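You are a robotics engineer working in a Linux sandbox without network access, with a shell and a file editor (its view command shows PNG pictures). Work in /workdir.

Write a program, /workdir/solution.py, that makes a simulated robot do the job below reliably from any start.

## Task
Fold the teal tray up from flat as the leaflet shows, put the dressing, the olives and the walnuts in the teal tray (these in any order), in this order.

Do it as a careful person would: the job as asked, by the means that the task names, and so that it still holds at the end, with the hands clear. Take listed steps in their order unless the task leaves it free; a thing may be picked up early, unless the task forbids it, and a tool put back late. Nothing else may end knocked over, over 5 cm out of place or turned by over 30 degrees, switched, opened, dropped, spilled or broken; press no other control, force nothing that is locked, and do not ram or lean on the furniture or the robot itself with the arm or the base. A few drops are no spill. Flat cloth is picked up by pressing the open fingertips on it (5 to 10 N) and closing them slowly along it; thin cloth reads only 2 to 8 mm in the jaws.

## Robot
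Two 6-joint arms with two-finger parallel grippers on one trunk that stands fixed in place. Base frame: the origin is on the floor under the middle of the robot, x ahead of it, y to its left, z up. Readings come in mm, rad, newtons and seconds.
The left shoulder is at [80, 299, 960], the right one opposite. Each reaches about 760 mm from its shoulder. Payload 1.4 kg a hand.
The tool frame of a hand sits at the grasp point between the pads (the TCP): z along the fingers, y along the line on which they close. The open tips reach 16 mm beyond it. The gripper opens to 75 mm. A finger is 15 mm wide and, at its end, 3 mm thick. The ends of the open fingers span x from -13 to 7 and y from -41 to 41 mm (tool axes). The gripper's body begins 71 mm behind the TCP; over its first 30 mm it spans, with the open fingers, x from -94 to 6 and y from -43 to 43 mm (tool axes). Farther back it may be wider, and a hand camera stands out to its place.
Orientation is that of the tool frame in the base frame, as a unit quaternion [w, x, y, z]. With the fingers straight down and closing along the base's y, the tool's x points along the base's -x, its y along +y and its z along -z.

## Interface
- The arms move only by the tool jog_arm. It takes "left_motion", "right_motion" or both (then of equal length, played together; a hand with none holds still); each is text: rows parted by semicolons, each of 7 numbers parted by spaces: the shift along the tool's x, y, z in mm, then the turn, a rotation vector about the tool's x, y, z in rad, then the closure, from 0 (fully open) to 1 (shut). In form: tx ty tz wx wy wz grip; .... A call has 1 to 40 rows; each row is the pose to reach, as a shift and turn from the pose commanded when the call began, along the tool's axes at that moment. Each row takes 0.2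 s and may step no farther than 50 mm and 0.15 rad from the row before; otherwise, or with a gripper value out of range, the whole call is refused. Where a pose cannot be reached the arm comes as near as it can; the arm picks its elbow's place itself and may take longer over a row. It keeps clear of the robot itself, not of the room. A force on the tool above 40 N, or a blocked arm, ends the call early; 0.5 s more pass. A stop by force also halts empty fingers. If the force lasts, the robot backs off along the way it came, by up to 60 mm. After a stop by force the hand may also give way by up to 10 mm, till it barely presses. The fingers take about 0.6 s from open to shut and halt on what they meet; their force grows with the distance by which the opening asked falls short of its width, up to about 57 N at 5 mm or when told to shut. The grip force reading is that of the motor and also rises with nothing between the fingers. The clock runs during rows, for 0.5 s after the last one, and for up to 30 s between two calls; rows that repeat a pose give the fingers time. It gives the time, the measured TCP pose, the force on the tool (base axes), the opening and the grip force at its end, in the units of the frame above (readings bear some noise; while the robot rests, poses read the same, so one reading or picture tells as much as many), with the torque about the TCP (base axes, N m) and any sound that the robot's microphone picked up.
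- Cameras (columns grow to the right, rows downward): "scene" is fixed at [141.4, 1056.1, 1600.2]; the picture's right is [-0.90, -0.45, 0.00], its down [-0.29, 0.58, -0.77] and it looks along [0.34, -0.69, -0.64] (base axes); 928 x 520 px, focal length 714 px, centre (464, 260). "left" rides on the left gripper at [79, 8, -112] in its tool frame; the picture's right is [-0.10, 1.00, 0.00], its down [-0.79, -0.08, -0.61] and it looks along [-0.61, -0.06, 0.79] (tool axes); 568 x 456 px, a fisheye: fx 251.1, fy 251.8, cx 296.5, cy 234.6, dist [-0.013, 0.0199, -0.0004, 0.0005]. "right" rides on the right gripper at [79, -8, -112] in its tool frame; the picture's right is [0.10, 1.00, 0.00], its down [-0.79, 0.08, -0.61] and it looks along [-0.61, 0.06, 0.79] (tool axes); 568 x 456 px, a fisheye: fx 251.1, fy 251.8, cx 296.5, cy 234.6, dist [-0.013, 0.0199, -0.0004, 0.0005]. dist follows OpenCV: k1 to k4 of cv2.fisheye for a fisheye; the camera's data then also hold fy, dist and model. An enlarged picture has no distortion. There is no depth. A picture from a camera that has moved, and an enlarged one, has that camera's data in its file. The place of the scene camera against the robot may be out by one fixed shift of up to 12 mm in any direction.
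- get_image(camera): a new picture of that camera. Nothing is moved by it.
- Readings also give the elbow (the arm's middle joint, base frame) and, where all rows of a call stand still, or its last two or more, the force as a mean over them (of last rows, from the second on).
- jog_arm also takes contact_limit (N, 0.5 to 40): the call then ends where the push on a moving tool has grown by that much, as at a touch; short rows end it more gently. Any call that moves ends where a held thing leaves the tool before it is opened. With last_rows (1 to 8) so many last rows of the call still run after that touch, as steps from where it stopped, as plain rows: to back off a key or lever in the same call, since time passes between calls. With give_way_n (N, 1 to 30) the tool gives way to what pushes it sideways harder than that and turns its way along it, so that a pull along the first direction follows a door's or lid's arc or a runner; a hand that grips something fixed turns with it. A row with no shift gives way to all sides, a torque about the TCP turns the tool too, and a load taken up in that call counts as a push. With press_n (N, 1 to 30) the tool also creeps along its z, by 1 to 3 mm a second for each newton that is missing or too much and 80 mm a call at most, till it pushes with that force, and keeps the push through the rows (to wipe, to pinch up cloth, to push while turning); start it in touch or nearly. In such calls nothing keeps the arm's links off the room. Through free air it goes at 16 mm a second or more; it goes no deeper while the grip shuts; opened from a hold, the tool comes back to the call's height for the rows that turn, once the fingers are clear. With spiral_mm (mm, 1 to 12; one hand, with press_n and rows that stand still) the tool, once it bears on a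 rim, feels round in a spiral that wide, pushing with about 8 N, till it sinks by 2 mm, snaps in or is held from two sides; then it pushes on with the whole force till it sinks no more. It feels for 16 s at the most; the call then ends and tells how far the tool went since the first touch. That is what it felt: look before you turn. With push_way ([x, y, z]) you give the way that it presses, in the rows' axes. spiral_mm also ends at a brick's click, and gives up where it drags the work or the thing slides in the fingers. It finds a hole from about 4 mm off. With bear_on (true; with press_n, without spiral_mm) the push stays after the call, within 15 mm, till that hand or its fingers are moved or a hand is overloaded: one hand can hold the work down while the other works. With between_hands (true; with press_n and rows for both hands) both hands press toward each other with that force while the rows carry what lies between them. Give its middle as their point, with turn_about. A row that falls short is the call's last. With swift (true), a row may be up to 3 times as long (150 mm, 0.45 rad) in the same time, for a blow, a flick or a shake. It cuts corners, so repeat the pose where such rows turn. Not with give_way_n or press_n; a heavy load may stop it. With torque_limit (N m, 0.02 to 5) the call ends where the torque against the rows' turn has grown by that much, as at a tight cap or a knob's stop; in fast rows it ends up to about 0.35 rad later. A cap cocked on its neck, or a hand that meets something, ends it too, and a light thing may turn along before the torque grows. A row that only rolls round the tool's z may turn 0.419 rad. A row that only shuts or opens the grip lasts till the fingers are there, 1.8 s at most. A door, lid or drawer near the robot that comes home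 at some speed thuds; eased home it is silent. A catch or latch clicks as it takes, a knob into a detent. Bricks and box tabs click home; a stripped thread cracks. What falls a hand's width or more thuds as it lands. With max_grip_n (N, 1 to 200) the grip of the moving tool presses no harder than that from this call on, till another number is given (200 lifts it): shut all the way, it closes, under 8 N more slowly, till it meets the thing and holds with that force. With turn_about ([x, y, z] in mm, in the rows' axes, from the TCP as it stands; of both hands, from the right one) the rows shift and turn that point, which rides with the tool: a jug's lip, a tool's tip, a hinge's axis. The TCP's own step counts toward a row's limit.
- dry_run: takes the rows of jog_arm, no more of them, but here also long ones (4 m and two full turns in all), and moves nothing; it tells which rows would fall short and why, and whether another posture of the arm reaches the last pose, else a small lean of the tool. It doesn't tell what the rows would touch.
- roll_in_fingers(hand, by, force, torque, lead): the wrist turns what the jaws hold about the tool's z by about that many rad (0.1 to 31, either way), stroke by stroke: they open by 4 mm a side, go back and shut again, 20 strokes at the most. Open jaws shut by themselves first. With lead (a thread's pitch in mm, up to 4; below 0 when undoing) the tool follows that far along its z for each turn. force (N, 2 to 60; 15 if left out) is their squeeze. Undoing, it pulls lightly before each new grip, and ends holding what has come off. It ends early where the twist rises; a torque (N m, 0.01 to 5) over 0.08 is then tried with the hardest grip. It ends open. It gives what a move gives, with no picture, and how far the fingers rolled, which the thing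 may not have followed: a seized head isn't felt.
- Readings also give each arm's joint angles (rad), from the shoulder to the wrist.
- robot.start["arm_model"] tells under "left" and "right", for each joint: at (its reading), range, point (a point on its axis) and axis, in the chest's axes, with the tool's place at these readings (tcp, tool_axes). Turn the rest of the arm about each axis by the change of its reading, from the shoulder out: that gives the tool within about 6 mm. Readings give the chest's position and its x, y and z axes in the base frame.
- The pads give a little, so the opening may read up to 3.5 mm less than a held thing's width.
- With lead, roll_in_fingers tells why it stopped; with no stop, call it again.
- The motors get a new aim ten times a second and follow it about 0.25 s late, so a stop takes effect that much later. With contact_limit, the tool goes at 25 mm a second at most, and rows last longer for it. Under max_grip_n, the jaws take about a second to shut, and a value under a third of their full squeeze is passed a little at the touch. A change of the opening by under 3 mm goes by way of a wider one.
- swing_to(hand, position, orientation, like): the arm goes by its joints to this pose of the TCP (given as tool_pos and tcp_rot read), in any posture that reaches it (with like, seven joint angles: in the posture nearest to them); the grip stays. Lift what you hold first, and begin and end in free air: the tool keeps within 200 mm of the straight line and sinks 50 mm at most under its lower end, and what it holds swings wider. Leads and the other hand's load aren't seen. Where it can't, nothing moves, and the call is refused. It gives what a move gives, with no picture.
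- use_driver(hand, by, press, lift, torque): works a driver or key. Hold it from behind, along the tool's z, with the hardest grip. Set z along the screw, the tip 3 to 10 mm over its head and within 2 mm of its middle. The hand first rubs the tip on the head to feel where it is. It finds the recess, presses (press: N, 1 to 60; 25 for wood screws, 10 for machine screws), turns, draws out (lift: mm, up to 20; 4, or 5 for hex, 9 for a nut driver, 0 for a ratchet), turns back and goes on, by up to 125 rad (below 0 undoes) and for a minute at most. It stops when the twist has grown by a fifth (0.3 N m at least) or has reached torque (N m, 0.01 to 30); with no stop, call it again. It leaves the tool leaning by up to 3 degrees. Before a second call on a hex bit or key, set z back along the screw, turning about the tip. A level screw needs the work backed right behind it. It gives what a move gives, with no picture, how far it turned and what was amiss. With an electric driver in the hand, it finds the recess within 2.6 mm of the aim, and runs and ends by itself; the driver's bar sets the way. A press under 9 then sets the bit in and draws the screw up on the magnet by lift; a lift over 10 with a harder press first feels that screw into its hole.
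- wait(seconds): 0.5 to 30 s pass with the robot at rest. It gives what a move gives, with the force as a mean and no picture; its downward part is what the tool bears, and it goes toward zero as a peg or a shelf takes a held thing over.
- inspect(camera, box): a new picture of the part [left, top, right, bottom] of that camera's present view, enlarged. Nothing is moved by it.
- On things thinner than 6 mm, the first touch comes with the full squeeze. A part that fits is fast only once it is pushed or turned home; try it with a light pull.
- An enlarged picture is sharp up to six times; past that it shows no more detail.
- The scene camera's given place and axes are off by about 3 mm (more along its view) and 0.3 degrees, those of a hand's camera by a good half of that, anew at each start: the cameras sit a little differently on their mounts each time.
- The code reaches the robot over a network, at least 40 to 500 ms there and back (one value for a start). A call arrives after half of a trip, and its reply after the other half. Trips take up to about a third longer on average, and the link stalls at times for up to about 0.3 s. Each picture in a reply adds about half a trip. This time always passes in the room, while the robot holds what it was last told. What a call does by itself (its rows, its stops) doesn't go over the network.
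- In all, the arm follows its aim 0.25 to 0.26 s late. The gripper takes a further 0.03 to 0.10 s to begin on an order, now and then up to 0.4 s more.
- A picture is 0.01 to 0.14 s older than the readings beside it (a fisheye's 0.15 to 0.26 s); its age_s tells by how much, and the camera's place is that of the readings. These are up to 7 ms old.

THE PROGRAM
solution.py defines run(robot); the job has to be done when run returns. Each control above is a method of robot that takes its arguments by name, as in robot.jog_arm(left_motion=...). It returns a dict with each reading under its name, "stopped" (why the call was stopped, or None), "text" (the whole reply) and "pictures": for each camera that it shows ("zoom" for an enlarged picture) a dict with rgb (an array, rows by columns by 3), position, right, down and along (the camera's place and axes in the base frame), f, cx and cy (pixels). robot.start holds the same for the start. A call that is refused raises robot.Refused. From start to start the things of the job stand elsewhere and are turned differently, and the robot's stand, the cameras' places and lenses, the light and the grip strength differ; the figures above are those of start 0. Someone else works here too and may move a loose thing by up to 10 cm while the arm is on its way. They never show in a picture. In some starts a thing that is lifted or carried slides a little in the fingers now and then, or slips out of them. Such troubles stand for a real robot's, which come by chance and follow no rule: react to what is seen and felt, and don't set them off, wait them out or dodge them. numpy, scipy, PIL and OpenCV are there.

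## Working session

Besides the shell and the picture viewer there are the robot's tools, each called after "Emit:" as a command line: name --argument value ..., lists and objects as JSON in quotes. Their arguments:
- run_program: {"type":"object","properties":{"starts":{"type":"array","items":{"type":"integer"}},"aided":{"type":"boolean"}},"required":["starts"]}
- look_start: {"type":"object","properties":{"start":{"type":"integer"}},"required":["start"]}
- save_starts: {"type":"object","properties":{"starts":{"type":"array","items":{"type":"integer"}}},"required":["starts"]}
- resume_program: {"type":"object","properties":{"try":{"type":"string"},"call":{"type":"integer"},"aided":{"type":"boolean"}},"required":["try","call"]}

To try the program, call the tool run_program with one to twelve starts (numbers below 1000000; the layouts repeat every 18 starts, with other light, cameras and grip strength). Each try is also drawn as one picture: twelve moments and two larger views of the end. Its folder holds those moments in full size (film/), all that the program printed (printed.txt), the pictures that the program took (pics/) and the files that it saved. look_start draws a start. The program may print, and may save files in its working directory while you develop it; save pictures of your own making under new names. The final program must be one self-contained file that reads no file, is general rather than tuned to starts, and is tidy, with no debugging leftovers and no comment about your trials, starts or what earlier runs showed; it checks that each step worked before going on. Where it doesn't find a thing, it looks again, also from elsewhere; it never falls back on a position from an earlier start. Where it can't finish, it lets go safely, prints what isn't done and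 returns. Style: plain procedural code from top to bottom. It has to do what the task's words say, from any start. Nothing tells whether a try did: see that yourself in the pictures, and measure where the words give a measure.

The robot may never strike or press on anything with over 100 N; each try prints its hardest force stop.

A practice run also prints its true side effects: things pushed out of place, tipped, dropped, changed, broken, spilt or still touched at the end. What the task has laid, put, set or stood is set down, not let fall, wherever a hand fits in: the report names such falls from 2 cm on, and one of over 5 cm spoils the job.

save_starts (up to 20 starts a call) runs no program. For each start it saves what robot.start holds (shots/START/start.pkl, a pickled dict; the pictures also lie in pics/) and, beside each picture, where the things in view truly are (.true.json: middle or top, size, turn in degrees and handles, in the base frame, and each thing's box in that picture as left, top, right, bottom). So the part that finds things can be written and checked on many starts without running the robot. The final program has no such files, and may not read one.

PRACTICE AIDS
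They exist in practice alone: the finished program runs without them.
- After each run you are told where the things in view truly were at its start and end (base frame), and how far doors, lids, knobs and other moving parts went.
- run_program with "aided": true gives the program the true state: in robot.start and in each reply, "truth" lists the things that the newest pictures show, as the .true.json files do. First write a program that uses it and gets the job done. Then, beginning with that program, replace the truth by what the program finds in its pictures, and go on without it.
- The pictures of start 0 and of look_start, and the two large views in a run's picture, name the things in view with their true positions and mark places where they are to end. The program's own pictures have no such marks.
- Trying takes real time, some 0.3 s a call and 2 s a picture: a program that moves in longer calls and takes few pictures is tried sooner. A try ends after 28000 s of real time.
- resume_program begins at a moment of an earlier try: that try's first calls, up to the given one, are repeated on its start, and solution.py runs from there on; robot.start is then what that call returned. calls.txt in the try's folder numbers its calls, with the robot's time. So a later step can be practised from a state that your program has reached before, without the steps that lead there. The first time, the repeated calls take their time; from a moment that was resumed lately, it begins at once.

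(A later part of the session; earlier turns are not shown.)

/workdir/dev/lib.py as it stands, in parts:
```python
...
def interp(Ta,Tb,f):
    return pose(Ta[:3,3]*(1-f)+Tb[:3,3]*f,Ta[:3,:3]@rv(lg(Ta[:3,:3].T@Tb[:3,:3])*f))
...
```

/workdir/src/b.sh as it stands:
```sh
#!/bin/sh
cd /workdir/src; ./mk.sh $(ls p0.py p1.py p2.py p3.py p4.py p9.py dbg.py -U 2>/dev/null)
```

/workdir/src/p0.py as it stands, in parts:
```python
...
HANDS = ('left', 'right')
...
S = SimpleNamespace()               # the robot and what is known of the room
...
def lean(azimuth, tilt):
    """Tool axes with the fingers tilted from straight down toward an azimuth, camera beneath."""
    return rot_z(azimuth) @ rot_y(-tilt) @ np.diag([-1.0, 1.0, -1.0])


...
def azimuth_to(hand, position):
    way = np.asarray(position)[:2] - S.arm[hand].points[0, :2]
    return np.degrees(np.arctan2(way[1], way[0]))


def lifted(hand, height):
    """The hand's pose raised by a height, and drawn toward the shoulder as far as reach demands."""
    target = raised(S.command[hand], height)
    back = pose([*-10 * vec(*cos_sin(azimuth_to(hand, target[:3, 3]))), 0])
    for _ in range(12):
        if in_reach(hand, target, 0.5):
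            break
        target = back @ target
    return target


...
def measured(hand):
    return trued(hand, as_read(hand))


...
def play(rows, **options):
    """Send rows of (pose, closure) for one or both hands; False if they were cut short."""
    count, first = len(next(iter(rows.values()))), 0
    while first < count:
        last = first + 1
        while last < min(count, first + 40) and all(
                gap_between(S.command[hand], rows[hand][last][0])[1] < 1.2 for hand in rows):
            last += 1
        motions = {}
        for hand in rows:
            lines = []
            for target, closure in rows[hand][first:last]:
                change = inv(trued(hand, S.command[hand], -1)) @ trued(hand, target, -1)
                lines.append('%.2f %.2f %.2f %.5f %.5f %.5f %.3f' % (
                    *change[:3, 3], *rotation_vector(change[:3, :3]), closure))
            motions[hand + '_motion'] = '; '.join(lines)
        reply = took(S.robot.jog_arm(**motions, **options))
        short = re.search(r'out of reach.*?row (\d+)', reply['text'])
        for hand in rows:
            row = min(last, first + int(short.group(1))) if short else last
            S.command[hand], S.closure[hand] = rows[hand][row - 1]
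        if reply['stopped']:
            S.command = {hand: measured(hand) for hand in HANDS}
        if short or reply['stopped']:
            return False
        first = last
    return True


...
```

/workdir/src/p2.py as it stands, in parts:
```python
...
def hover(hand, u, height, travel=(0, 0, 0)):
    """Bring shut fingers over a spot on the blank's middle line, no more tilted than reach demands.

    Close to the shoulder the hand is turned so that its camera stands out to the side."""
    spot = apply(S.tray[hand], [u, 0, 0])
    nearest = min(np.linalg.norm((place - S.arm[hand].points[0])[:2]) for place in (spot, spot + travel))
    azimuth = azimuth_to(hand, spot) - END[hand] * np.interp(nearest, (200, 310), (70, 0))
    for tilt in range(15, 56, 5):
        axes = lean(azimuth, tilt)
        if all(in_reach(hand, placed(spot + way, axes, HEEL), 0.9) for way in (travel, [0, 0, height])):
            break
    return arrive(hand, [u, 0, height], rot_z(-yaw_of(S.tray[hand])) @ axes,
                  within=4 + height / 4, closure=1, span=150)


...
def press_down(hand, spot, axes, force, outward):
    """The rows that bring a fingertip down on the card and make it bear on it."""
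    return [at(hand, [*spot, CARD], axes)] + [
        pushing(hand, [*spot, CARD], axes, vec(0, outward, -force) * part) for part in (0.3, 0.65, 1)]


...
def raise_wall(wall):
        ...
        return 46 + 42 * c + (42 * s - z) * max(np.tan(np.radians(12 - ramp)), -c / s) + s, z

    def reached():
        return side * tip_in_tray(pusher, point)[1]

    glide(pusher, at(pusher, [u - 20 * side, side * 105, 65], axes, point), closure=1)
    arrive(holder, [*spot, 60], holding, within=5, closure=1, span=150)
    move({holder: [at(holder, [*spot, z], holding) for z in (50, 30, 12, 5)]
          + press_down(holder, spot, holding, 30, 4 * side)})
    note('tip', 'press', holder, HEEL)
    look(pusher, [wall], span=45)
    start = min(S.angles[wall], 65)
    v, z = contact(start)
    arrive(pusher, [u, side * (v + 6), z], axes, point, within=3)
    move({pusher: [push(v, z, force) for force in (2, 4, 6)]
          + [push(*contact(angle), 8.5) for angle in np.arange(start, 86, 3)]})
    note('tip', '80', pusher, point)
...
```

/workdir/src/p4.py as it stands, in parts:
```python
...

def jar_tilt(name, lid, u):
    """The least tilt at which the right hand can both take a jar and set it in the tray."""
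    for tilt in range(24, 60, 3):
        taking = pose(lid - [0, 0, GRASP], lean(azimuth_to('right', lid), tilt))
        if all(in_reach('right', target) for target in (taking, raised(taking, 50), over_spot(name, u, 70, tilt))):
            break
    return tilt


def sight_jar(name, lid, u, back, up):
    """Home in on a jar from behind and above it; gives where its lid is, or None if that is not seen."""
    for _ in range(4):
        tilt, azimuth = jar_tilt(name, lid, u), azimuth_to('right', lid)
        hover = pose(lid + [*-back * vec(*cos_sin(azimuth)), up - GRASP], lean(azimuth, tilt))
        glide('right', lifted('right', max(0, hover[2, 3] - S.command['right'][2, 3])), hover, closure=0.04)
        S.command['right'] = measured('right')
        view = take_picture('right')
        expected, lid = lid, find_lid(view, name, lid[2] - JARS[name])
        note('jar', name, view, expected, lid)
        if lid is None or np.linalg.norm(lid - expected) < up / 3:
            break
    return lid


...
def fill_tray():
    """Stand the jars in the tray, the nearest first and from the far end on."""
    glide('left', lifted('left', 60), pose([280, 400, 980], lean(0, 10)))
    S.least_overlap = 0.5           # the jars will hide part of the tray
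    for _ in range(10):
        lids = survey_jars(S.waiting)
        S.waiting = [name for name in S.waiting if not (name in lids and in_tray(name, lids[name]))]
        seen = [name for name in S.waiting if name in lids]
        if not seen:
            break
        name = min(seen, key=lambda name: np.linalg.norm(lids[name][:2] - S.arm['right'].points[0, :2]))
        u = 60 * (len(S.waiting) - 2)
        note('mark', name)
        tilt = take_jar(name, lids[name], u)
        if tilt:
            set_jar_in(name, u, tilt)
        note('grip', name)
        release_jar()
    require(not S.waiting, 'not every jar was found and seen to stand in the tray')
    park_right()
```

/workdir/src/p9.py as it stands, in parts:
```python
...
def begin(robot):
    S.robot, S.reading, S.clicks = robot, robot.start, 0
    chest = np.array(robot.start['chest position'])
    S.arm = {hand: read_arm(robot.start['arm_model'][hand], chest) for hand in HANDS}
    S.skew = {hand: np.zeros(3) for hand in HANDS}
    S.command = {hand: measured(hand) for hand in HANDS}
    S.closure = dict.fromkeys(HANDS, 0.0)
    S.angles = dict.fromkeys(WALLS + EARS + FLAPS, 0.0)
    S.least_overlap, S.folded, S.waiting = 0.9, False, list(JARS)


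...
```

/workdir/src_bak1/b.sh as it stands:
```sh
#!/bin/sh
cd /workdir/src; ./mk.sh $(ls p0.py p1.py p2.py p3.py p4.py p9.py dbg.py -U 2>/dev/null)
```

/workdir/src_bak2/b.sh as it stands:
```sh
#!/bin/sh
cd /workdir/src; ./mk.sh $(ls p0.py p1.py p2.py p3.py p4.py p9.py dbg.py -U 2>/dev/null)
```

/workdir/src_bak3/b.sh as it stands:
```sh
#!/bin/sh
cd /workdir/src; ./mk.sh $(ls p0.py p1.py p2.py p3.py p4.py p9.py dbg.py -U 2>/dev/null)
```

```bash
cd /workdir; awk '$1>=370 && $1<=386' runs/080_start4/log.txt | cut -c1-200; grep -h -e ' seat' -e ' shut' runs/080_start*/log.txt | cut -c1-120; cat src/mkr.py; sed -n 104,113p runs/080_start9/calls.txt | cut -c1-400
```

```text
370 820s    roll l [98. -1. 14.] c [93.  0. 13.] F [-1. -3. -0.] g 24.6 
372 824s    shut l [106.  -0.   1.] c [104.  -0.   1.] F [ 0. -2.  3.] g 5.7 
374 829s    seat l [106.   0.  -2.] c [103.  -0.  -7.] F [ 1.  5. 23.] g 6.2 
377 835s    again l [106.   1.  18.] c [103.  -0.  19.] F [ 1. -0. -0.] g 6.2 
379 840s   ! ['heard: click', 'stopped in row 10 (left hand): the force on the tool passed its limit at 43 N (the readings are from after the stop); the commanded pose is now the me']
379 840s    seat l [106.   1.  15.] c [106.   1.  15.] F [ 0.  4. 14.] g 6.2 
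283 533s    shut l [102.   1.   1.] c [104.   0.   1.] F [-1.  1.  4.] g 5.5 
285 537s    seat l [101.   2.  -1.] c [103.   0.  -7.] F [-0.  4. 24.] g 6.3 
290 548s    seat l [102.   1.  -1.] c [103.   0.  -7.] F [-0.  3. 27.] g 6.3 
352 682s    shut l [102.  -0.   4.] c [104.  -0.   3.] F [-0.  2.  1.] g 5.5 
354 686s    seat l [102.   1.   1.] c [103.  -0.  -5.] F [-0.  3. 20.] g 6.3 
359 697s    seat l [102.  -2.   1.] c [103.  -0.  -5.] F [-1.  1. 21.] g 6.3 
297 612s    shut l [98.  2.  6.] c [104.   0.   5.] F [-3. -2.  7.] g 5.7 
299 616s    seat l [98.  2.  3.] c [103.   0.  -3.] F [-0.  4. 25.] g 6.2 
304 628s    seat l [99.  1.  4.] c [103.   0.  -3.] F [-3.  4. 23.] g 6.5 
364 771s    shut l [98.  1.  3.] c [104.  -0.   2.] F [-1. -1.  5.] g 5.7 
366 775s    seat l [98.  1.  0.] c [103.  -0.  -6.] F [-1.  5. 24.] g 6.2 
371 788s    seat l [98. -1.  1.] c [103.  -0.  -6.] F [-0.  4. 20.] g 6.2 
298 595s    shut l [104.  -1.   5.] c [104.   0.   3.] F [ 1.  3. -0.] g 5.7 
300 600s    seat l [103.  -1.   2.] c [103.   0.  -5.] F [ 1.  2. 13.] g 6.2 
305 612s    seat l [104.  -2.   2.] c [103.   0.  -5.] F [-0.  3. 13.] g 6.2 
367 755s    shut l [104.  -1.   3.] c [104.   0.   2.] F [ 1. -2. -0.] g 5.7 
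369 759s    seat l [104.   0.   1.] c [103.   0.  -6.] F [ 2.  3. 18.] g 6.2 
374 772s    seat l [104.  -1.   1.] c [103.   0.  -6.] F [ 2.  4. 21.] g 6.5 
306 596s    shut l [92. -1.  5.] c [104.   0.   4.] F [-5. -1.  8.] g 5.9 
308 600s    seat l [92.  0.  2.] c [103.   0.  -4.] F [-3.  4. 29.] g 6.4 
313 612s    seat l [94.  1.  2.] c [103.   0.  -4.] F [-3.  3. 30.] g 6.4 
375 749s    shut l [93. -0.  4.] c [104.  -0.   3.] F [-5.  4.  5.] g 5.6 
377 754s    seat l [93.  0.  1.] c [103.  -0.  -5.] F [-3.  5. 21.] g 6.3 
382 766s    seat l [94. -1.  1.] c [103.  -0.  -5.] F [-3.  4. 24.] g 6.4 
299 567s    shut l [105.  -1.   4.] c [104.   0.   2.] F [ 0. -0. -0.] g 5.8 
301 571s    seat l [105.  -0.  -1.] c [103.   0.  -6.] F [-0.  2. 11.] g 6.2 
365 710s    shut l [106.  -1.   1.] c [104.   0.   1.] F [-0.  1. -0.] g 5.8 
367 714s    seat l [105.  -1.  -3.] c [103.   0.  -7.] F [ 0.  2. 14.] g 6.2 
301 651s    shut l [105.  -1.   3.] c [104.   0.   2.] F [ 1. -0.  7.] g 5.9 
303 656s    seat l [105.  -1.   1.] c [103.   0.  -6.] F [ 1.  5. 28.] g 6.2 
308 668s    seat l [105.  -2.   1.] c [103.   0.  -6.] F [ 2.  5. 28.] g 6.2 
372 824s    shut l [106.  -0.   1.] c [104.  -0.   1.] F [ 0. -2.  3.] g 5.7 
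374 829s    seat l [106.   0.  -2.] c [103.  -0.  -7.] F [ 1.  5. 23.] g 6.2 
379 840s    seat l [106.   1.  15.] c [106.   1.  15.] F [ 0.  4. 14.] g 6.2 
302 608s    shut l [100.  -0.   6.] c [104.  -0.   5.] F [-2.  1. 12.] g 5.9 
304 612s    seat l [100.   1.   3.] c [103.  -0.  -3.] F [-0.  5. 30.] g 6.2 
309 624s    seat l [100.   1.   2.] c [103.  -0.  -3.] F [ 1.  4. 30.] g 6.2 
371 765s    shut l [100.  -0.   4.] c [104.   0.   3.] F [-2.  1.  5.] g 5.6 
373 770s    seat l [100.   1.   1.] c [103.   0.  -5.] F [-1.  5. 29.] g 6.2 
378 782s    seat l [100.  -2.   2.] c [103.   0.  -5.] F [-0.  5. 27.] g 6.4 
294 519s    shut l [99. -2.  4.] c [104.   0.   2.] F [-1. -0.  1.] g 5.6 
296 523s    seat l [100.  -0.   0.] c [103.  -0.  -6.] F [-1.  1. 20.] g 6.3 
301 533s    seat l [100.  -2.   0.] c [103.  -0.  -6.] F [ 1.  2. 19.] g 6.3 
369 667s    shut l [103.   0.   2.] c [104.   0.   1.] F [-0. -1.  0.] g 5.6 
371 670s    seat l [103.   1.  -1.] c [103.   0.  -7.] F [ 0.  3. 19.] g 6.3 
376 681s    seat l [102.  -1.  -1.] c [103.   0.  -7.] F [-0.  3. 19.] g 6.3 
369 692s    shut l [104.  -0.   1.] c [104.   0.   2.] F [ 1. -2.  2.] g 5.7 
371 696s    seat l [103.  -1.  -3.] c [103.   0.  -6.] F [-0.  2.  7.] g 6.5 
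437 840s    shut l [104.  -1.   3.] c [104.   0.   2.] F [ 2. -4. -1.] g 5.7 
439 844s    seat l [104.  -1.  -3.] c [103.   0.  -6.] F [0. 2. 7.] g 6.5 
#!/usr/bin/env python3
# mkr.py rundir call "code"  -> solution.py that resumes from that state
import sys,base64,subprocess,os
d,call,code=sys.argv[1:4]
parts=[f for f in('p0.py','p1.py','p2.py','p3.py','p4.py','p9.py','dbg.py') if os.path.exists('/workdir/src/'+f)]
subprocess.run(['/workdir/src/mk.sh',*parts])
b=base64.b64encode(open('/workdir/runs/%s/state_%s.pkl'%(d,call),'rb').read()).decode()
open('/workdir/solution.py','a').write('''
def run(robot):
    import base64
    S.least_overlap=0.9; S.folded=False; S.waiting=list(JARS); S.skew={h:np.zeros(3) for h in HANDS}; vars(S).update(pickle.loads(base64.b64decode(%r)))
    S.robot,S.reading=robot,robot.start; D.truth=robot.start.get('truth'); D.calls=%s
    if 'left_tool_pos' not in S.reading: dwell(0.5)
    try: exec(%r,globals())
    except RuntimeError as e: log('FAILED',e); print('Not done:',e)
    finally: save()
'''%(b,call,code))
104 183.9 s jog_arm
105 185.9 s jog_arm
106 186.1 s get_image
107 188.9 s jog_arm
108 189.1 s get_image
109 191.4 s jog_arm
110 191.6 s get_image
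111 194.1 s jog_arm
112 195.6 s jog_arm
113 197.4 s jog_arm
```

```bash
cd /workdir; grep -h -e ' press ' runs/080_start*/log.txt runs/079_start*/log.txt | cut -c1-120
```

```text
76 126s    press r [-25.  19.  -5.] c [-78.  35. -41.] F [ 0.  3. 26.] g 0.0 
95 163s    press l [ 24. -10.  -2.] c [ 53.  20. -18.] F [-1. -2. 22.] g 0.0 
83 156s    press r [-27.  19.  -5.] c [-74.  31. -40.] F [ 0.  4. 24.] g 0.0 
107 204s    press l [22. -8. -2.] c [ 52.  25. -23.] F [ 1. -4. 28.] g 0.0 
88 154s    press r [-28.  18.  -6.] c [-68.  26. -33.] F [-3.  4. 26.] g 0.0 
112 200s    press l [23. -9. -2.] c [ 53.  17. -18.] F [-0. -2. 26.] g 0.0 
98 171s    press r [-28.  16.  -6.] c [-77.  26. -38.] F [-1.  2. 26.] g 0.0 
120 214s    press l [26. -6. -3.] c [ 52.  25. -20.] F [-2. -4. 23.] g 0.0 
84 141s    press r [-28.  17.  -7.] c [-73.  26. -37.] F [-0.  2. 27.] g 0.0 
109 186s    press l [ 23. -10.  -2.] c [ 53.  13. -20.] F [ 2. -2. 26.] g 0.0 
84 165s    press r [-27.  18.  -4.] c [-66.  28. -32.] F [-2.  4. 25.] g 0.0 
109 217s    press l [24. -9.  0.] c [ 55.  21. -18.] F [-1. -2. 24.] g 0.0 
85 159s    press r [-28.  18.  -6.] c [-70.  29. -35.] F [-1.  4. 25.] g 0.0 
106 203s    press l [23. -6. -3.] c [ 54.  27. -20.] F [ 2. -4. 25.] g 0.0 
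84 130s    press r [-27.  14.  -4.] c [-67.  22. -35.] F [-3.  5. 26.] g 0.0 
108 172s    press l [22. -7. -4.] c [ 52.  25. -23.] F [-1. -3. 25.] g 0.0 
86 148s    press r [-29.  18.  -7.] c [-75.  29. -43.] F [-0.  2. 27.] g 0.0 
107 189s    press l [24. -9. -4.] c [ 50.  11. -23.] F [-2. -2. 25.] g 0.0 
121 211s    press l [25. -9. -4.] c [ 51.  11. -23.] F [-2. -3. 24.] g 0.0 
139 236s    press l [24. -9. -4.] c [ 51.  11. -23.] F [-2. -1. 22.] g 0.0 
153 258s    press l [24. -8. -4.] c [ 52.  12. -23.] F [-2. -2. 23.] g 0.0 
167 279s    press l [24. -9. -4.] c [ 52.  13. -23.] F [-2.  0. 23.] g 0.0 
181 301s    press l [24. -9. -4.] c [ 53.  14. -23.] F [-1. -1. 24.] g 0.0 
```

```bash
cd /workdir/src; python3 mkr.py 080_start9 103 "
_move=move
def move(paths,**k):
    if list(paths)==['right'] and len(paths['right'])>12:
        for p in paths['right'][:10]:
            ok=_move({'right':[p]},**k)
            note('tip','L','left',HEEL); note('tip','R','right',HEEL); log(S.reading['left_moment'],S.reading['right_moment'],S.reading['left_joint angles'],S.reading['right_joint angles'])
            if not ok: break
        took(S.robot.get_image(camera='scene'))
        took(S.robot.inspect(camera='scene',box=[330,130,630,330]))
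        raise RuntimeError('x')
    return _move(paths,**k)
raise_wall(NEAR)
"
```

```text
(no output)
```

Emit:
resume_program --try "080_start9" --call 103 --aided true

```text
start 9: the program ran to its end; ended at 202 s after 19 calls; force stops 0; side effects: topping tray is still touched; topping tray back is still touched; picture: runs/081_start9/film.png
truly, at the start (base frame, mm): teal tray middle [440.0, 118.0, 741.0], turned 82.0 degrees; dressing middle [433.0, -237.0, 796.0], turned 107.0 degrees; teal tray inside top [436.0, 118.0, 742.0], turned 82.0 degrees; olives middle [462.0, -163.0, 790.0], turned 115.0 degrees; walnuts middle [491.0, -88.0, 783.0], turned 123.0 degrees; teal tray back wall middle [373.0, 127.0, 741.0], turned to -0.0 degrees (shut 90.0, open 0.0); teal tray left back ear middle [359.0, 5.0, 741.0], turned to 0.0 degrees (shut 90.0, open 0.0); teal tray left outer wall middle [423.0, -8.0, 741.0], turned to -0.0 degrees (shut 90.0, open 0.0); teal tray right back ear middle [392.0, 248.0, 741.0], turned to -0.0 degrees (shut 90.0, open 0.0); teal tray left wall top middle [419.0, -31.0, 741.0], turned to 0.0 degrees (shut 90.0, open 0.0); teal tray left inner wall middle [416.0, -54.0, 741.0], turned to 0.0 degrees (shut 90.0, open 0.0); teal tray front wall middle [506.0, 109.0, 741.0], turned to -0.0 degrees (shut 90.0, open 0.0); teal tray right outer wall middle [457.0, 244.0, 741.0], turned to 0.0 degrees (shut 90.0, open 0.0); teal tray left front ear middle [488.0, -12.0, 741.0], turned to 0.0 degrees (shut 90.0, open 0.0); teal tray right wall top middle [460.0, 267.0, 741.0], turned to -0.0 degrees (shut 90.0, open 0.0); teal tray right inner wall middle [463.0, 289.0, 741.0], turned to -0.0 degrees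 (shut 90.0, open 0.0)
truly, at the end (base frame, mm): teal tray middle [430.0, 181.0, 741.0], turned 92.0 degrees; dressing middle [433.0, -237.0, 796.0], turned 107.0 degrees; teal tray inside top [426.0, 181.0, 742.0], turned 92.0 degrees; olives middle [462.0, -163.0, 790.0], turned 115.0 degrees; walnuts middle [491.0, -88.0, 783.0], turned 123.0 degrees; teal tray front wall middle [477.0, 183.0, 762.0], turned to 84.6 degrees (shut 90.0, open 0.0); teal tray back wall middle [368.0, 179.0, 755.0], turned to 43.0 degrees (shut 90.0, open 0.0); teal tray left back ear middle [374.0, 56.0, 754.0], turned to 0.4 degrees (shut 90.0, open 0.0); teal tray right front ear middle [473.0, 305.0, 760.0], turned to -0.8 degrees (shut 90.0, open 0.0); teal tray right outer wall middle [425.0, 308.0, 741.0], turned to 0.1 degrees (shut 90.0, open 0.0); teal tray left outer wall middle [434.0, 54.0, 741.0], turned to 0.2 degrees (shut 90.0, open 0.0); teal tray right back ear middle [365.0, 301.0, 754.0], turned to 0.2 degrees (shut 90.0, open 0.0); teal tray right wall top middle [424.0, 331.0, 741.0], turned to 0.2 degrees (shut 90.0, open 0.0); teal tray left wall top middle [435.0, 31.0, 741.0], turned to 0.3 degrees (shut 90.0, open 0.0); teal tray left inner wall middle [436.0, 8.0, 741.0], turned to 0.0 degrees (shut 90.0, open 0.0); teal tray right inner wall middle [423.0, 354.0, 741.0], turned to -0.0 degrees (shut 90.0, open 0.0)
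truly, parts that move: teal tray back wall turns from 90 (shut) to 0 (open) degrees: -0 at the start, -0 to 49.8 on the way, 43 at the end; teal tray left back ear turns from 90 (shut) to 0 (open) degrees: 0 at the start, 0 to 0.4 on the way, 0.4 at the end; teal tray left outer wall turns from 90 (shut) to 0 (open) degrees: -0 at the start, -0 to 0.9 on the way, 0.2 at the end; teal tray right back ear turns from 90 (shut) to 0 (open) degrees: -0 at the start, -0 to 0.2 on the way, 0.2 at the end; teal tray left wall top turns from 90 (shut) to 0 (open) degrees: 0 at the start, 0 to 0.3 on the way, 0.3 at the end; teal tray left inner wall turns from 90 (shut) to 0 (open) degrees: 0 at the start, 0 to 0 on the way, 0 at the end; teal tray front wall turns from 90 (shut) to 0 (open) degrees: -0 at the start, -0 to 142.5 on the way, 84.6 at the end; teal tray right outer wall turns from 90 (shut) to 0 (open) degrees: 0 at the start, 0 to 1 on the way, 0.1 at the end
Not done: x
```

```bash
cd /workdir; sed -e 's/np.float64//g' runs/081_start9/log.txt | cut -c1-220; ls runs/081_start9/pics | tail -4
```

```text
106 185s    look l 140 0.98  d3 [ 18. -16.  61.] [ 3. -2.] 
107 188s    press l [ 23. -10.  -4.] c [ 50.  10. -23.] F [-2. -2. 25.] g 0.0 
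108 188s    look r 105 0.98  d4 [-71. 111.  62.] [-1.  1.] w+=24/23
110 191s    look r 80 0.97  d2 [-54.  91.   5.] [-1.  2.] 
111 192s    L l [ 23. -10.  -4.] c [ 50.  10. -23.] F [-2. -1. 25.] g 0.0 
111 192s    R r [-55.  86.   4.] c [-55.  79.   7.] F [-3.  5.  2.] g 0.0 
111 192s [-0.05, -0.2, 0.01] [0.01, -0.02, -0.02] [0.021, 0.752, 0.0, 1.796, 0.613, 0.862, -1.492] [0.991, 0.735, 0.0, 1.962, -0.349, 1.426, -0.637]
112 193s    L l [ 23. -10.  -4.] c [ 50.  10. -23.] F [-1. -1. 25.] g 0.0 
112 193s    R r [-55.  85.   5.] c [-55.  73.  10.] F [-0.  3.  1.] g 0.0 
112 193s [-0.07, -0.2, -0.03] [0.0, 0.04, 0.0] [0.021, 0.752, 0.0, 1.796, 0.613, 0.862, -1.492] [0.991, 0.735, 0.0, 1.96, -0.347, 1.428, -0.639]
113 194s    L l [ 23. -10.  -4.] c [ 50.  10. -23.] F [-0. -0. 25.] g 0.0 
113 194s    R r [-55.  85.   4.] c [-55.  66.  13.] F [-1.  6.  4.] g 0.0 
113 194s [-0.06, -0.13, 0.05] [-0.01, 0.07, 0.01] [0.021, 0.752, 0.0, 1.796, 0.613, 0.862, -1.492] [0.991, 0.735, 0.0, 1.962, -0.354, 1.431, -0.637]
114 195s    L l [ 23. -10.  -4.] c [ 50.  10. -23.] F [-1. -0. 25.] g 0.0 
114 195s    R r [-55.  83.   4.] c [-55.  59.  18.] F [-2.  7.  5.] g 0.0 
114 195s [-0.06, -0.2, 0.05] [-0.05, 0.13, -0.03] [0.021, 0.752, 0.0, 1.796, 0.613, 0.862, -1.492] [0.991, 0.735, 0.0, 1.962, -0.353, 1.435, -0.641]
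115 196s    L l [ 23. -10.  -4.] c [ 50.  10. -23.] F [-1. -1. 25.] g 0.0 
115 196s    R r [-55.  83.   5.] c [-55.  58.  18.] F [-3.  8.  3.] g 0.0 
115 196s [-0.07, -0.15, 0.02] [0.01, 0.05, -0.02] [0.021, 0.752, 0.0, 1.796, 0.613, 0.862, -1.492] [0.99, 0.735, 0.0, 1.96, -0.351, 1.435, -0.641]
116 197s    L l [ 23. -10.  -4.] c [ 50.  10. -23.] F [-0. -1. 25.] g 0.0 
116 197s    R r [-55.  82.   6.] c [-56.  57.  21.] F [-3.  7.  2.] g 0.0 
116 197s [-0.08, -0.12, 0.02] [0.0, 0.03, 0.0] [0.021, 0.752, 0.0, 1.796, 0.611, 0.862, -1.492] [0.988, 0.731, 0.0, 1.958, -0.347, 1.435, -0.641]
117 198s    L l [ 23. -10.  -4.] c [ 50.  10. -23.] F [-1. -2. 24.] g 0.0 
117 198s    R r [-55.  81.   8.] c [-56.  56.  24.] F [-3.  7.  2.] g 0.0 
117 198s [-0.05, -0.13, 0.03] [0.01, 0.03, -0.02] [0.021, 0.752, 0.0, 1.796, 0.611, 0.862, -1.492] [0.986, 0.728, 0.0, 1.953, -0.335, 1.435, -0.641]
118 199s    L l [ 23. -10.  -4.] c [ 50.  10. -23.] F [-1. -3. 24.] g 0.0 
118 199s    R r [-55.  79.  12.] c [-56.  55.  26.] F [-4. 10.  3.] g 0.0 
118 199s [-0.05, -0.11, 0.03] [0.02, 0.02, 0.04] [0.021, 0.752, 0.0, 1.796, 0.611, 0.862, -1.492] [0.983, 0.717, 0.0, 1.95, -0.326, 1.435, -0.644]
119 200s    L l [ 23. -10.  -4.] c [ 50.  10. -23.] F [ 0. -1. 25.] g 0.0 
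119 200s    R r [-55.  76.  16.] c [-56.  54.  29.] F [-4.  7.  3.] g 0.0 
119 200s [-0.09, -0.15, 0.03] [0.01, 0.06, 0.02] [0.021, 0.752, 0.0, 1.796, 0.611, 0.862, -1.492] [0.981, 0.712, 0.0, 1.944, -0.318, 1.436, -0.648]
120 201s    L l [ 23. -10.  -4.] c [ 50.  10. -23.] F [-1. -2. 26.] g 0.0 
120 201s    R r [-55.  74.  18.] c [-56.  52.  31.] F [-3.  8.  2.] g 0.0 
120 201s [-0.07, -0.15, -0.01] [0.02, 0.05, -0.03] [0.021, 0.752, 0.0, 1.796, 0.611, 0.862, -1.492] [0.977, 0.709, 0.0, 1.941, -0.312, 1.436, -0.651]
122 201s FAILED x
150_scene.json
150_scene.png
151_zoom.json
151_zoom.png
```

```bash
cd /workdir/src; python3 mkr.py 080_start9 103 "
_move=move
def move(paths,**k):
    if list(paths)==['right'] and len(paths['right'])>12:
        ok=_move(paths,**k)
        note('tip','L','left',HEEL); note('tip','R','right',HEEL); log(S.reading['text'][:1500])
        raise RuntimeError('x')
    return _move(paths,**k)
raise_wall(NEAR)
"
```

```text
(no output)
```

Emit:
resume_program --try "080_start9" --call 103 --aided true

```text
start 9: the program ran to its end; ended at 194 s after 8 calls; force stops 1, the hardest at 40 N; side effects: topping tray is still touched; picture: runs/082_start9/film.png
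truly, at the start (base frame, mm): teal tray middle [440.0, 118.0, 741.0], turned 82.0 degrees; dressing middle [433.0, -237.0, 796.0], turned 107.0 degrees; teal tray inside top [436.0, 118.0, 742.0], turned 82.0 degrees; olives middle [462.0, -163.0, 790.0], turned 115.0 degrees; walnuts middle [491.0, -88.0, 783.0], turned 123.0 degrees; teal tray back wall middle [373.0, 127.0, 741.0], turned to -0.0 degrees (shut 90.0, open 0.0); teal tray left back ear middle [359.0, 5.0, 741.0], turned to 0.0 degrees (shut 90.0, open 0.0); teal tray left outer wall middle [423.0, -8.0, 741.0], turned to -0.0 degrees (shut 90.0, open 0.0); teal tray right back ear middle [392.0, 248.0, 741.0], turned to -0.0 degrees (shut 90.0, open 0.0); teal tray left wall top middle [419.0, -31.0, 741.0], turned to 0.0 degrees (shut 90.0, open 0.0); teal tray left inner wall middle [416.0, -54.0, 741.0], turned to 0.0 degrees (shut 90.0, open 0.0); teal tray front wall middle [506.0, 109.0, 741.0], turned to -0.0 degrees (shut 90.0, open 0.0); teal tray right outer wall middle [457.0, 244.0, 741.0], turned to 0.0 degrees (shut 90.0, open 0.0); teal tray left front ear middle [488.0, -12.0, 741.0], turned to 0.0 degrees (shut 90.0, open 0.0); teal tray right wall top middle [460.0, 267.0, 741.0], turned to -0.0 degrees (shut 90.0, open 0.0); teal tray right inner wall middle [463.0, 289.0, 741.0], turned to -0.0 degrees (shut 90.0, open 0.0)
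truly, at the end (base frame, mm): teal tray middle [431.0, 181.0, 741.0], turned 93.0 degrees; dressing middle [433.0, -237.0, 796.0], turned 107.0 degrees; teal tray inside top [427.0, 181.0, 742.0], turned 93.0 degrees; olives middle [462.0, -163.0, 790.0], turned 115.0 degrees; walnuts middle [491.0, -88.0, 783.0], turned 123.0 degrees; teal tray front wall middle [479.0, 183.0, 762.0], turned to 84.6 degrees (shut 90.0, open 0.0); teal tray left back ear middle [374.0, 55.0, 750.0], turned to 0.4 degrees (shut 90.0, open 0.0); teal tray back wall middle [366.0, 178.0, 750.0], turned to 26.1 degrees (shut 90.0, open 0.0); teal tray right outer wall middle [424.0, 308.0, 741.0], turned to 1.0 degrees (shut 90.0, open 0.0); teal tray right front ear middle [473.0, 306.0, 760.0], turned to -0.8 degrees (shut 90.0, open 0.0); teal tray left outer wall middle [437.0, 54.0, 741.0], turned to 0.3 degrees (shut 90.0, open 0.0); teal tray right back ear middle [361.0, 300.0, 750.0], turned to 0.2 degrees (shut 90.0, open 0.0); teal tray right wall top middle [423.0, 331.0, 742.0], turned to 0.2 degrees (shut 90.0, open 0.0); teal tray left wall top middle [438.0, 31.0, 741.0], turned to 0.3 degrees (shut 90.0, open 0.0); teal tray right inner wall middle [422.0, 354.0, 742.0], turned to -0.0 degrees (shut 90.0, open 0.0); teal tray left inner wall middle [440.0, 8.0, 741.0], turned to 0.0 degrees (shut 90.0, open 0.0)
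truly, parts that move: teal tray back wall turns from 90 (shut) to 0 (open) degrees: -0 at the start, -0 to 26.1 on the way, 26.1 at the end; teal tray left back ear turns from 90 (shut) to 0 (open) degrees: 0 at the start, 0 to 0.4 on the way, 0.4 at the end; teal tray left outer wall turns from 90 (shut) to 0 (open) degrees: -0 at the start, -0 to 0.3 on the way, 0.3 at the end; teal tray right back ear turns from 90 (shut) to 0 (open) degrees: -0 at the start, -0 to 0.2 on the way, 0.2 at the end; teal tray left wall top turns from 90 (shut) to 0 (open) degrees: 0 at the start, 0 to 0.3 on the way, 0.3 at the end; teal tray left inner wall turns from 90 (shut) to 0 (open) degrees: 0 at the start, 0 to 0 on the way, 0 at the end; teal tray front wall turns from 90 (shut) to 0 (open) degrees: -0 at the start, -0 to 84.6 on the way, 84.6 at the end; teal tray right outer wall turns from 90 (shut) to 0 (open) degrees: 0 at the start, 0 to 1 on the way, 1 at the end
Not done: x
```

```bash
cd /workdir; cat runs/082_start9/log.txt | cut -c1-420
```

```text
106 185s    look l 141 0.98  d2 [ 19. -16.  61.] [ 3. -2.] 
107 188s    press l [ 23. -10.  -4.] c [ 50.  11. -23.] F [-1. -3. 24.] g 0.0 
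108 188s    look r 106 0.98  d4 [-71. 110.  62.] [-1.  1.] w+=24/23
110 191s    look r 80 0.97  d1 [-54.  92.   5.] [-1.  2.] 
111 194s   ! ['stopped in row 9 (left hand): the force on the tool passed its limit at 40 N (the readings are from after the stop); the commanded pose is now the mea']
111 194s    L l [ 18. -14.   1.] c [ 18. -14.   1.] F [-1.  2.  4.] g 0.0 
111 194s    R r [-57.  84.   7.] c [-57.  84.   7.] F [ 2. -1. -1.] g 0.0 
111 194s time_s: 193.7
left_tool_pos: [441.8, 211.7, 759.3]
left_tcp_rot: [0.241, 0.641, 0.678, -0.267]
left_wrist_force: [-2.3, -0.6, 3.5]
left_moment: [-0.01, -0.06, 0.04]
left_finger_gap: 0.0
left_gripper_force: 44.6
left_joint angles: [0.024, 0.747, 0.0, 1.794, 0.602, 0.836, -1.492]
left_elbow: [259.0, 295.0, 1154.2]
right_tool_pos: [339.5, 119.6, 768.7]
right_tcp_rot: [-0.361, 0.688, -0.614, -0.138]
right_wrist_force: [1.2, 1.7, -1.5]
right_moment: [-0.05, 0.08, 0.04]
right_finger_gap: 0.0
right_gripper_force: 44.6
right_joint angles: [0.983, 0.724, 0.0, 1.95, -0.312, 1.41, -0.635]
right_elbow: [168.1, -138.0, 1158.1]
right joints allow a turn about the tool's z of: [2.793, -1.396]
chest position: [-0.2, 0.2, 960.0]
chest axes: [[1.0, 0.0, 0.0], [0.0, 1.0, 0.0], [0.0, 0.0, 1.0]]
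stops so far: 1, the hardest at 40 N
stopped in row 9 (left hand): the force on the tool passed its limit at 40 N (the readings are from after the stop); the commanded pose is now the measured one
111 194s FAILED x
```

```bash
cd /workdir/src; python3 mkr.py 080_start9 103 "
_move=move
_pd=press_down
def press_down(hand,spot,axes,force,outward): return _pd(hand,spot,axes,23,outward)
def move(paths,**k):
    if list(paths)==['right'] and len(paths['right'])>12:
        p=paths['right']
        for a,b in ((0,10),(10,14),(14,40)):
            ok=_move({'right':p[a:b]},**k)
            note('tip','L','left',HEEL); note('tip','R','right',HEEL); log(S.reading['left_joint angles'],S.reading['left_moment'])
            if not ok: break
        return ok
    return _move(paths,**k)
raise_wall(NEAR)
note('step','x',NEAR)
"
```

```text
(no output)
```

Emit:
resume_program --try "080_start9" --call 103 --aided true

```text
start 9: the program ran to its end; ended at 222 s after 20 calls; force stops 0; side effects: none; picture: runs/083_start9/film.png
truly, at the start (base frame, mm): teal tray middle [440.0, 118.0, 741.0], turned 82.0 degrees; dressing middle [433.0, -237.0, 796.0], turned 107.0 degrees; teal tray inside top [436.0, 118.0, 742.0], turned 82.0 degrees; olives middle [462.0, -163.0, 790.0], turned 115.0 degrees; walnuts middle [491.0, -88.0, 783.0], turned 123.0 degrees; teal tray back wall middle [373.0, 127.0, 741.0], turned to -0.0 degrees (shut 90.0, open 0.0); teal tray left back ear middle [359.0, 5.0, 741.0], turned to 0.0 degrees (shut 90.0, open 0.0); teal tray left outer wall middle [423.0, -8.0, 741.0], turned to -0.0 degrees (shut 90.0, open 0.0); teal tray right back ear middle [392.0, 248.0, 741.0], turned to -0.0 degrees (shut 90.0, open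 0.0); teal tray left wall top middle [419.0, -31.0, 741.0], turned to 0.0 degrees (shut 90.0, open 0.0); teal tray left inner wall middle [416.0, -54.0, 741.0], turned to 0.0 degrees (shut 90.0, open 0.0); teal tray front wall middle [506.0, 109.0, 741.0], turned to -0.0 degrees (shut 90.0, open 0.0); teal tray right outer wall middle [457.0, 244.0, 741.0], turned to 0.0 degrees (shut 90.0, open 0.0); teal tray left front ear middle [488.0, -12.0, 741.0], turned to 0.0 degrees (shut 90.0, open 0.0); teal tray right wall top middle [460.0, 267.0, 741.0], turned to -0.0 degrees (shut 90.0, open 0.0); teal tray right inner wall middle [463.0, 289.0, 741.0], turned to -0.0 degrees (shut 90.0, open 0.0)
truly, at the end (base frame, mm): teal tray middle [432.0, 182.0, 741.0], turned 94.0 degrees; dressing middle [433.0, -237.0, 796.0], turned 107.0 degrees; teal tray inside top [428.0, 181.0, 742.0], turned 94.0 degrees; walnuts middle [491.0, -88.0, 783.0], turned 123.0 degrees; teal tray right back ear middle [374.0, 300.0, 760.0], turned to -9.4 degrees (shut 90.0, open 0.0); teal tray right front ear middle [471.0, 307.0, 760.0], turned to -0.8 degrees (shut 90.0, open 0.0); teal tray left back ear middle [390.0, 56.0, 760.0], turned to -9.4 degrees (shut 90.0, open 0.0); teal tray left front ear middle [488.0, 62.0, 760.0], turned to -0.8 degrees (shut 90.0, open 0.0); teal tray right outer wall middle [423.0, 308.0, 741.0], turned to 0.2 degrees (shut 90.0, open 0.0); teal tray left outer wall middle [440.0, 55.0, 741.0], turned to 0.0 degrees (shut 90.0, open 0.0); teal tray right wall top middle [422.0, 332.0, 741.0], turned to 0.2 degrees (shut 90.0, open 0.0); teal tray back wall middle [385.0, 178.0, 762.0], turned to 87.2 degrees (shut 90.0, open 0.0); teal tray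 front wall middle [480.0, 185.0, 762.0], turned to 84.5 degrees (shut 90.0, open 0.0); teal tray left wall top middle [442.0, 32.0, 741.0], turned to 0.3 degrees (shut 90.0, open 0.0); teal tray right inner wall middle [420.0, 354.0, 741.0], turned to -0.0 degrees (shut 90.0, open 0.0); teal tray left inner wall middle [443.0, 9.0, 741.0], turned to 0.0 degrees (shut 90.0, open 0.0)
truly, parts that move: teal tray back wall turns from 90 (shut) to 0 (open) degrees: -0 at the start, -0 to 147.1 on the way, 87.2 at the end; teal tray left back ear turns from 90 (shut) to 0 (open) degrees: 0 at the start, -23.3 to 0.4 on the way, -9.4 at the end; teal tray left outer wall turns from 90 (shut) to 0 (open) degrees: -0 at the start, -0 to 0.4 on the way, 0 at the end; teal tray right back ear turns from 90 (shut) to 0 (open) degrees: -0 at the start, -23.3 to 0.2 on the way, -9.4 at the end; teal tray left wall top turns from 90 (shut) to 0 (open) degrees: 0 at the start, 0 to 0.3 on the way, 0.3 at the end; teal tray left inner wall turns from 90 (shut) to 0 (open) degrees: 0 at the start, 0 to 0 on the way, 0 at the end; teal tray front wall turns from 90 (shut) to 0 (open) degrees: -0 at the start, -0 to 84.6 on the way, 84.5 at the end; teal tray right outer wall turns from 90 (shut) to 0 (open) degrees: 0 at the start, 0 to 1.1 on the way, 0.2 at the end
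```

```bash
cd /workdir; cat runs/083_start9/log.txt | cut -c1-220
```

```text
106 185s    look l 141 0.98  d2 [ 19. -16.  61.] [ 3. -2.] 
107 188s    press l [ 22. -11.  -3.] c [ 43.   8. -18.] F [-1. -2. 19.] g 0.0 
108 188s    look r 105 0.98  d4 [-72. 110.  62.] [-1.  1.] w+=24/23
110 191s    look r 78 0.97  d1 [-53.  91.   5.] [-1.  2.] 
111 194s    L l [ 23. -12.  -3.] c [ 43.   8. -18.] F [-0. -2. 19.] g 0.0 
111 194s    R r [-56.  71.  20.] c [-56.  52.  31.] F [1. 5. 1.] g 0.0 
111 194s [0.024, 0.747, 0.0, 1.798, 0.602, 0.866, -1.485] [0.01, -0.2, 0.03]
112 196s    L l [ 23. -12.  -3.] c [ 43.   8. -18.] F [ 0. -2. 20.] g 0.0 
112 196s    R r [-56.  61.  28.] c [-56.  46.  37.] F [ 2.  3. -3.] g 0.0 
112 196s [0.024, 0.747, 0.0, 1.798, 0.6, 0.864, -1.485] [0.03, -0.19, -0.01]
113 198s    L l [ 23. -12.  -3.] c [ 43.   8. -18.] F [-1. -2. 18.] g 0.0 
113 198s    R r [-56.  39.  34.] c [-56.  25.  41.] F [-3.  5.  0.] g 0.0 
113 198s [0.024, 0.747, 0.0, 1.798, 0.6, 0.864, -1.485] [0.0, -0.15, -0.01]
113 198s    80 r [-56.  37.  35.] c [-56.  23.  42.] F [-3.  5.  0.] g 0.0 
114 201s    over r [-56.  20.  23.] c [-61.  14.  21.] F [-2.  4.  3.] g 0.0 
115 203s    over r [-56.  17.  17.] c [-67.  19.   6.] F [-3.  3. 10.] g 0.0 
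116 211s    top r [-56.  17.  17.] c [-67.  19.   6.] F [-2.  2.  8.] g 0.0 
123 221s    look l 131 0.97  d4 [70.  3. 83.] [ 3. -2.] w-=87/84 w+=87/87 e++=-9/-9
123 221s STEP ('wall', 1) est W 87 87 |-0 -9 o0 t0 i0 |-0 -9 o0 t0 i0 TRUE (432 182 y94 t0) W 84 87 |-1 -9 o0 t0 i-0 |-1 -9 o0 t0 i0
```

```bash
cd /workdir; cp -r src src_bak4; cd src; python3 - <<'E'
import re
def sub(f,a,b,n=1):
    s=open(f).read(); assert s.count(a)>=1,(f,a); 
    if n==1: assert s.count(a)==1,(f,a,s.count(a))
    open(f,'w').write(s.replace(a,b))
sub('p0.py','''def lifted(hand, height):''','''def distance_to(hand, position):
    return np.linalg.norm(np.asarray(position)[:2] - S.arm[hand].points[0, :2])


def lifted(hand, height):''')
sub('p0.py','''            S.command = {hand: measured(hand) for hand in HANDS}
        if short''','''            S.command = {hand: measured(hand) for hand in HANDS}
            S.stops += 1
        if short''')
sub('p9.py','S.robot, S.reading, S.clicks = robot, robot.start, 0','S.robot, S.reading, S.clicks, S.stops = robot, robot.start, 0, 0')
sub('p2.py','''    nearest = min(np.linalg.norm((place - S.arm[hand].points[0])[:2]) for place in (spot, spot + travel))
''','''    nearest = min(distance_to(hand, spot), distance_to(hand, spot + travel))
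''')
sub('p2.py','''    """The rows that bring a fingertip down on the card and make it bear on it."""
''','''    """The rows that bring a fingertip down on the card and make it bear on it, less after force stops."""
    force = max(force - 4 * S.stops, 0.75 * force)
''')
sub('p2.py','press_down(holder, spot, holding, 30, 4 * side)','press_down(holder, spot, holding, 26, 4 * side)')
sub('p4.py','''def jar_tilt(name, lid, u):''','''def jar_azimuth(lid):
    """The way the right hand leans at a jar: from its shoulder, but close to that with the camera aside."""
    return azimuth_to('right', lid) + np.interp(distance_to('right', lid), (260, 380), (45, 0))


def jar_tilt(name, lid, u):''')
sub('p4.py',"lean(azimuth_to('right', lid), tilt)","lean(jar_azimuth(lid), tilt)",2)
sub('p4.py',"jar_tilt(name, lid, u), azimuth_to('right', lid)","jar_tilt(name, lid, u), jar_azimuth(lid)")
sub('p4.py',"key=lambda name: np.linalg.norm(lids[name][:2] - S.arm['right'].points[0, :2]))","key=lambda name: distance_to('right', lids[name]))")
sub('mkr.py','S.least_overlap=0.9;','S.stops=0; S.least_overlap=0.9;')
E
python3 mkr.py 080_start10 367 "S.folded=True; fill_tray()"
```

```text
(no output)
```

Emit:
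resume_program --try "080_start10" --call 367 --aided true

```text
start 10: the program ran to its end; ended at 829 s after 54 calls; force stops 0; side effects: none; picture: runs/084_start10/film.png
truly, at the start (base frame, mm): teal tray middle [375.0, 18.0, 741.0], turned 94.0 degrees; dressing middle [318.0, -372.0, 796.0], turned 51.0 degrees; teal tray inside top [371.0, 18.0, 742.0], turned 94.0 degrees; olives middle [396.0, -354.0, 790.0], turned 59.0 degrees; walnuts middle [474.0, -336.0, 783.0], turned 67.0 degrees; teal tray back wall middle [308.0, 14.0, 741.0], turned to -0.0 degrees (shut 90.0, open 0.0); teal tray left back ear middle [318.0, -108.0, 741.0], turned to 0.0 degrees (shut 90.0, open 0.0); teal tray right back ear middle [302.0, 136.0, 741.0], turned to 0.0 degrees (shut 90.0, open 0.0); teal tray left outer wall middle [383.0, -108.0, 741.0], turned to 0.0 degrees (shut 90.0, open 0.0); teal tray front wall middle [442.0, 23.0, 741.0], turned to -0.0 degrees (shut 90.0, open 0.0); teal tray right outer wall middle [367.0, 145.0, 741.0], turned to 0.0 degrees (shut 90.0, open 0.0); teal tray left wall top middle [385.0, -132.0, 741.0], turned to -0.0 degrees (shut 90.0, open 0.0); teal tray right wall top middle [365.0, 168.0, 741.0], turned to -0.0 degrees (shut 90.0, open 0.0); teal tray left inner wall middle [386.0, -154.0, 741.0], turned to -0.0 degrees (shut 90.0, open 0.0); teal tray left front ear middle [448.0, -100.0, 741.0], turned to 0.0 degrees (shut 90.0, open 0.0); teal tray right inner wall middle [364.0, 191.0, 741.0], turned to -0.0 degrees (shut 90.0, open 0.0)
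truly, at the end (base frame, mm): teal tray middle [360.0, 135.0, 741.0], turned 76.0 degrees; dressing middle [370.0, 188.0, 786.0], turned 96.0 degrees; teal tray inside top [356.0, 136.0, 742.0], turned 76.0 degrees; olives middle [355.0, 133.0, 780.0], turned 125.0 degrees; walnuts middle [341.0, 73.0, 773.0], turned 140.0 degrees; teal tray right wall top middle [386.0, 235.0, 783.0], turned to 94.4 degrees (shut 90.0, open 0.0); teal tray right outer wall middle [386.0, 238.0, 762.0], turned to 89.3 degrees (shut 90.0, open 0.0); teal tray right inner wall middle [385.0, 233.0, 762.0], turned to 84.6 degrees (shut 90.0, open 0.0); teal tray left wall top middle [335.0, 34.0, 783.0], turned to 93.5 degrees (shut 90.0, open 0.0); prep board middle [396.0, -354.0, 746.0], turned 103.0 degrees; teal tray left outer wall middle [334.0, 32.0, 762.0], turned to 89.3 degrees (shut 90.0, open 0.0); teal tray left front ear middle [361.0, 28.0, 760.0], turned to 89.4 degrees (shut 90.0, open 0.0); teal tray left inner wall middle [335.0, 37.0, 762.0], turned to 85.5 degrees (shut 90.0, open 0.0); teal tray back wall middle [316.0, 146.0, 762.0], turned to 90.6 degrees (shut 90.0, open 0.0); teal tray front wall middle [405.0, 124.0, 762.0], turned to 90.2 degrees (shut 90.0, open 0.0); tray leaflet middle [583.0, 168.0, 873.0], turned -84.0 degrees
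truly, parts that move: teal tray back wall turns from 90 (shut) to 0 (open) degrees: -0 at the start, -0.1 to 149.8 on the way, 90.6 at the end; teal tray left back ear turns from 90 (shut) to 0 (open) degrees: 0 at the start, -28.2 to 172 on the way, 89.4 at the end; teal tray right back ear turns from 90 (shut) to 0 (open) degrees: 0 at the start, -28.2 to 172 on the way, 89.4 at the end; teal tray left outer wall turns from 90 (shut) to 0 (open) degrees: 0 at the start, 0 to 90.8 on the way, 89.3 at the end; teal tray front wall turns from 90 (shut) to 0 (open) degrees: -0 at the start, -0 to 143.7 on the way, 90.2 at the end; teal tray right outer wall turns from 90 (shut) to 0 (open) degrees: 0 at the start, 0 to 90.7 on the way, 89.3 at the end; teal tray left wall top turns from 90 (shut) to 0 (open) degrees: -0 at the start, -0 to 102.2 on the way, 93.5 at the end; teal tray right wall top turns from 90 (shut) to 0 (open) degrees: -0 at the start, -0 to 101.6 on the way, 94.4 at the end
```

```bash
cd /workdir; cat runs/084_start10/log.txt | cut -c1-200
```

```text
372 723s    look r 296 0.87  d26 [-334.  -58.  283.] [0. 5.] 
372 723s survey {'dressing': array([  8.,  14., -19.]), 'olives': array([  3.,  18., -13.]), 'walnuts': array([  4.,  18., -16.])}
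372 723s mark dressing (360 135 y76 t0) W 90 91 |89 89 o89 t94 i85 |89 ? o89 t94 i?
374 727s    jar dressing true [ 318. -372.  840.] seen-prior [ -2. -21.  17.] seen-true [ 6. -7. -2.]
376 729s    jar dressing true [ 318. -372.  840.] seen-prior [1. 1. 1.] seen-true [ 7. -6. -0.]
378 734s   grip dressing tcp [ 327. -380.  817.] c [ 326. -378.  817.] F [ 0. -0.  1.] g 47.0 ([319.0, -375.0, 796.0], 0, array([-505.,  -84.,   56.]))
380 742s   grip dressing tcp [337.  71. 912.] c [337.  73. 917.] F [-1. -2. -3.] g 47.0 ([337.0, 47.0, 887.0], 2, array([-91.,   1., 147.]))
381 742s    look r 110 0.95  d12 [-82.  -1. 145.] [0. 5.] 
383 749s   grip dressing tcp [369. 215. 813.] c [369. 215. 813.] F [1. 1. 7.] g 47.0 ([371.0, 189.0, 787.0], 2, array([55.,  2., 47.]))
387 758s    look r 246 0.69  d20 [-334.  -57.  280.] [1. 4.] 
387 758s survey {'dressing': array([-7.,  6., -2.]), 'olives': array([  5.,  13., -12.]), 'walnuts': array([  7.,  14., -15.])}
387 758s mark olives (360 135 y76 t0) W 90 91 |89 89 o89 t94 i85 |89 89 o89 t94 i86
389 762s    jar olives true [ 396. -354.  828.] seen-prior [  1. -17.  16.] seen-true [ 6. -4.  3.]
391 763s    jar olives true [ 396. -354.  828.] seen-prior [ 1. -1. -1.] seen-true [ 7. -5.  3.]
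393 769s   grip olives tcp [ 404. -359.  809.] c [ 404. -359.  808.] F [ 0.  0. -0.] g 47.0 ([396.0, -355.0, 790.0], 0, array([-467., -153.,   50.]))
395 776s   grip olives tcp [338.  74. 906.] c [339.  76. 905.] F [-0. -2. -2.] g 47.0 ([339.0, 52.0, 883.0], 1, array([-86.,   0., 143.]))
396 776s    look r 97 0.96  d16 [-80.  -2. 140.] [1. 4.] 
398 783s   grip olives tcp [354. 157. 803.] c [354. 157. 803.] F [-2. -2.  4.] g 47.0 ([355.0, 133.0, 780.0], 1, array([-3.,  4., 40.]))
402 791s    look r 240 0.64  d19 [-334.  -58.  282.] [1. 4.] 
402 791s survey {'olives': array([-8.,  9., -4.]), 'walnuts': array([  3.,  14., -14.])}
402 791s mark walnuts (360 135 y76 t0) W 90 91 |89 89 o89 t94 i85 |89 89 o89 t94 i86
404 794s    jar walnuts true [ 474. -336.  814.] seen-prior [  7. -16.  15.] seen-true [ 9. -2.  1.]
406 796s    jar walnuts true [ 474. -336.  814.] seen-prior None seen-true None
408 798s    jar walnuts true [ 474. -336.  814.] seen-prior [0. 1. 0.] seen-true [10. -1.  1.]
410 804s   grip walnuts tcp [ 485. -339.  793.] c [ 485. -337.  792.] F [-0.  0.  1.] g 45.5 ([473.0, -334.0, 783.0], 1, array([-428., -223.,   43.]))
413 812s   grip walnuts tcp [337.  75. 891.] c [336.  77. 891.] F [ 0.  0. -1.] g 45.5 ([336.0, 49.0, 878.0], 1, array([-89.,   2., 138.]))
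414 812s    look r 94 0.96  d16 [-80.  -1. 126.] [1. 4.] 
416 818s   grip walnuts tcp [342. 100. 785.] c [342. 100. 785.] F [-2. -3.  6.] g 45.5 ([341.0, 74.0, 773.0], 2, array([-64.,   4.,  33.]))
420 826s    look r 246 0.46 BAD d17 [-335.  -59.  286.] [1. 3.] 
420 826s survey {'walnuts': array([-1., 11.,  5.])}
```

```bash
cd /workdir/src; ./b.sh; python3 -m pyflakes ../solution.py | head
```

```text
python3.13: No module named pyflakes
```

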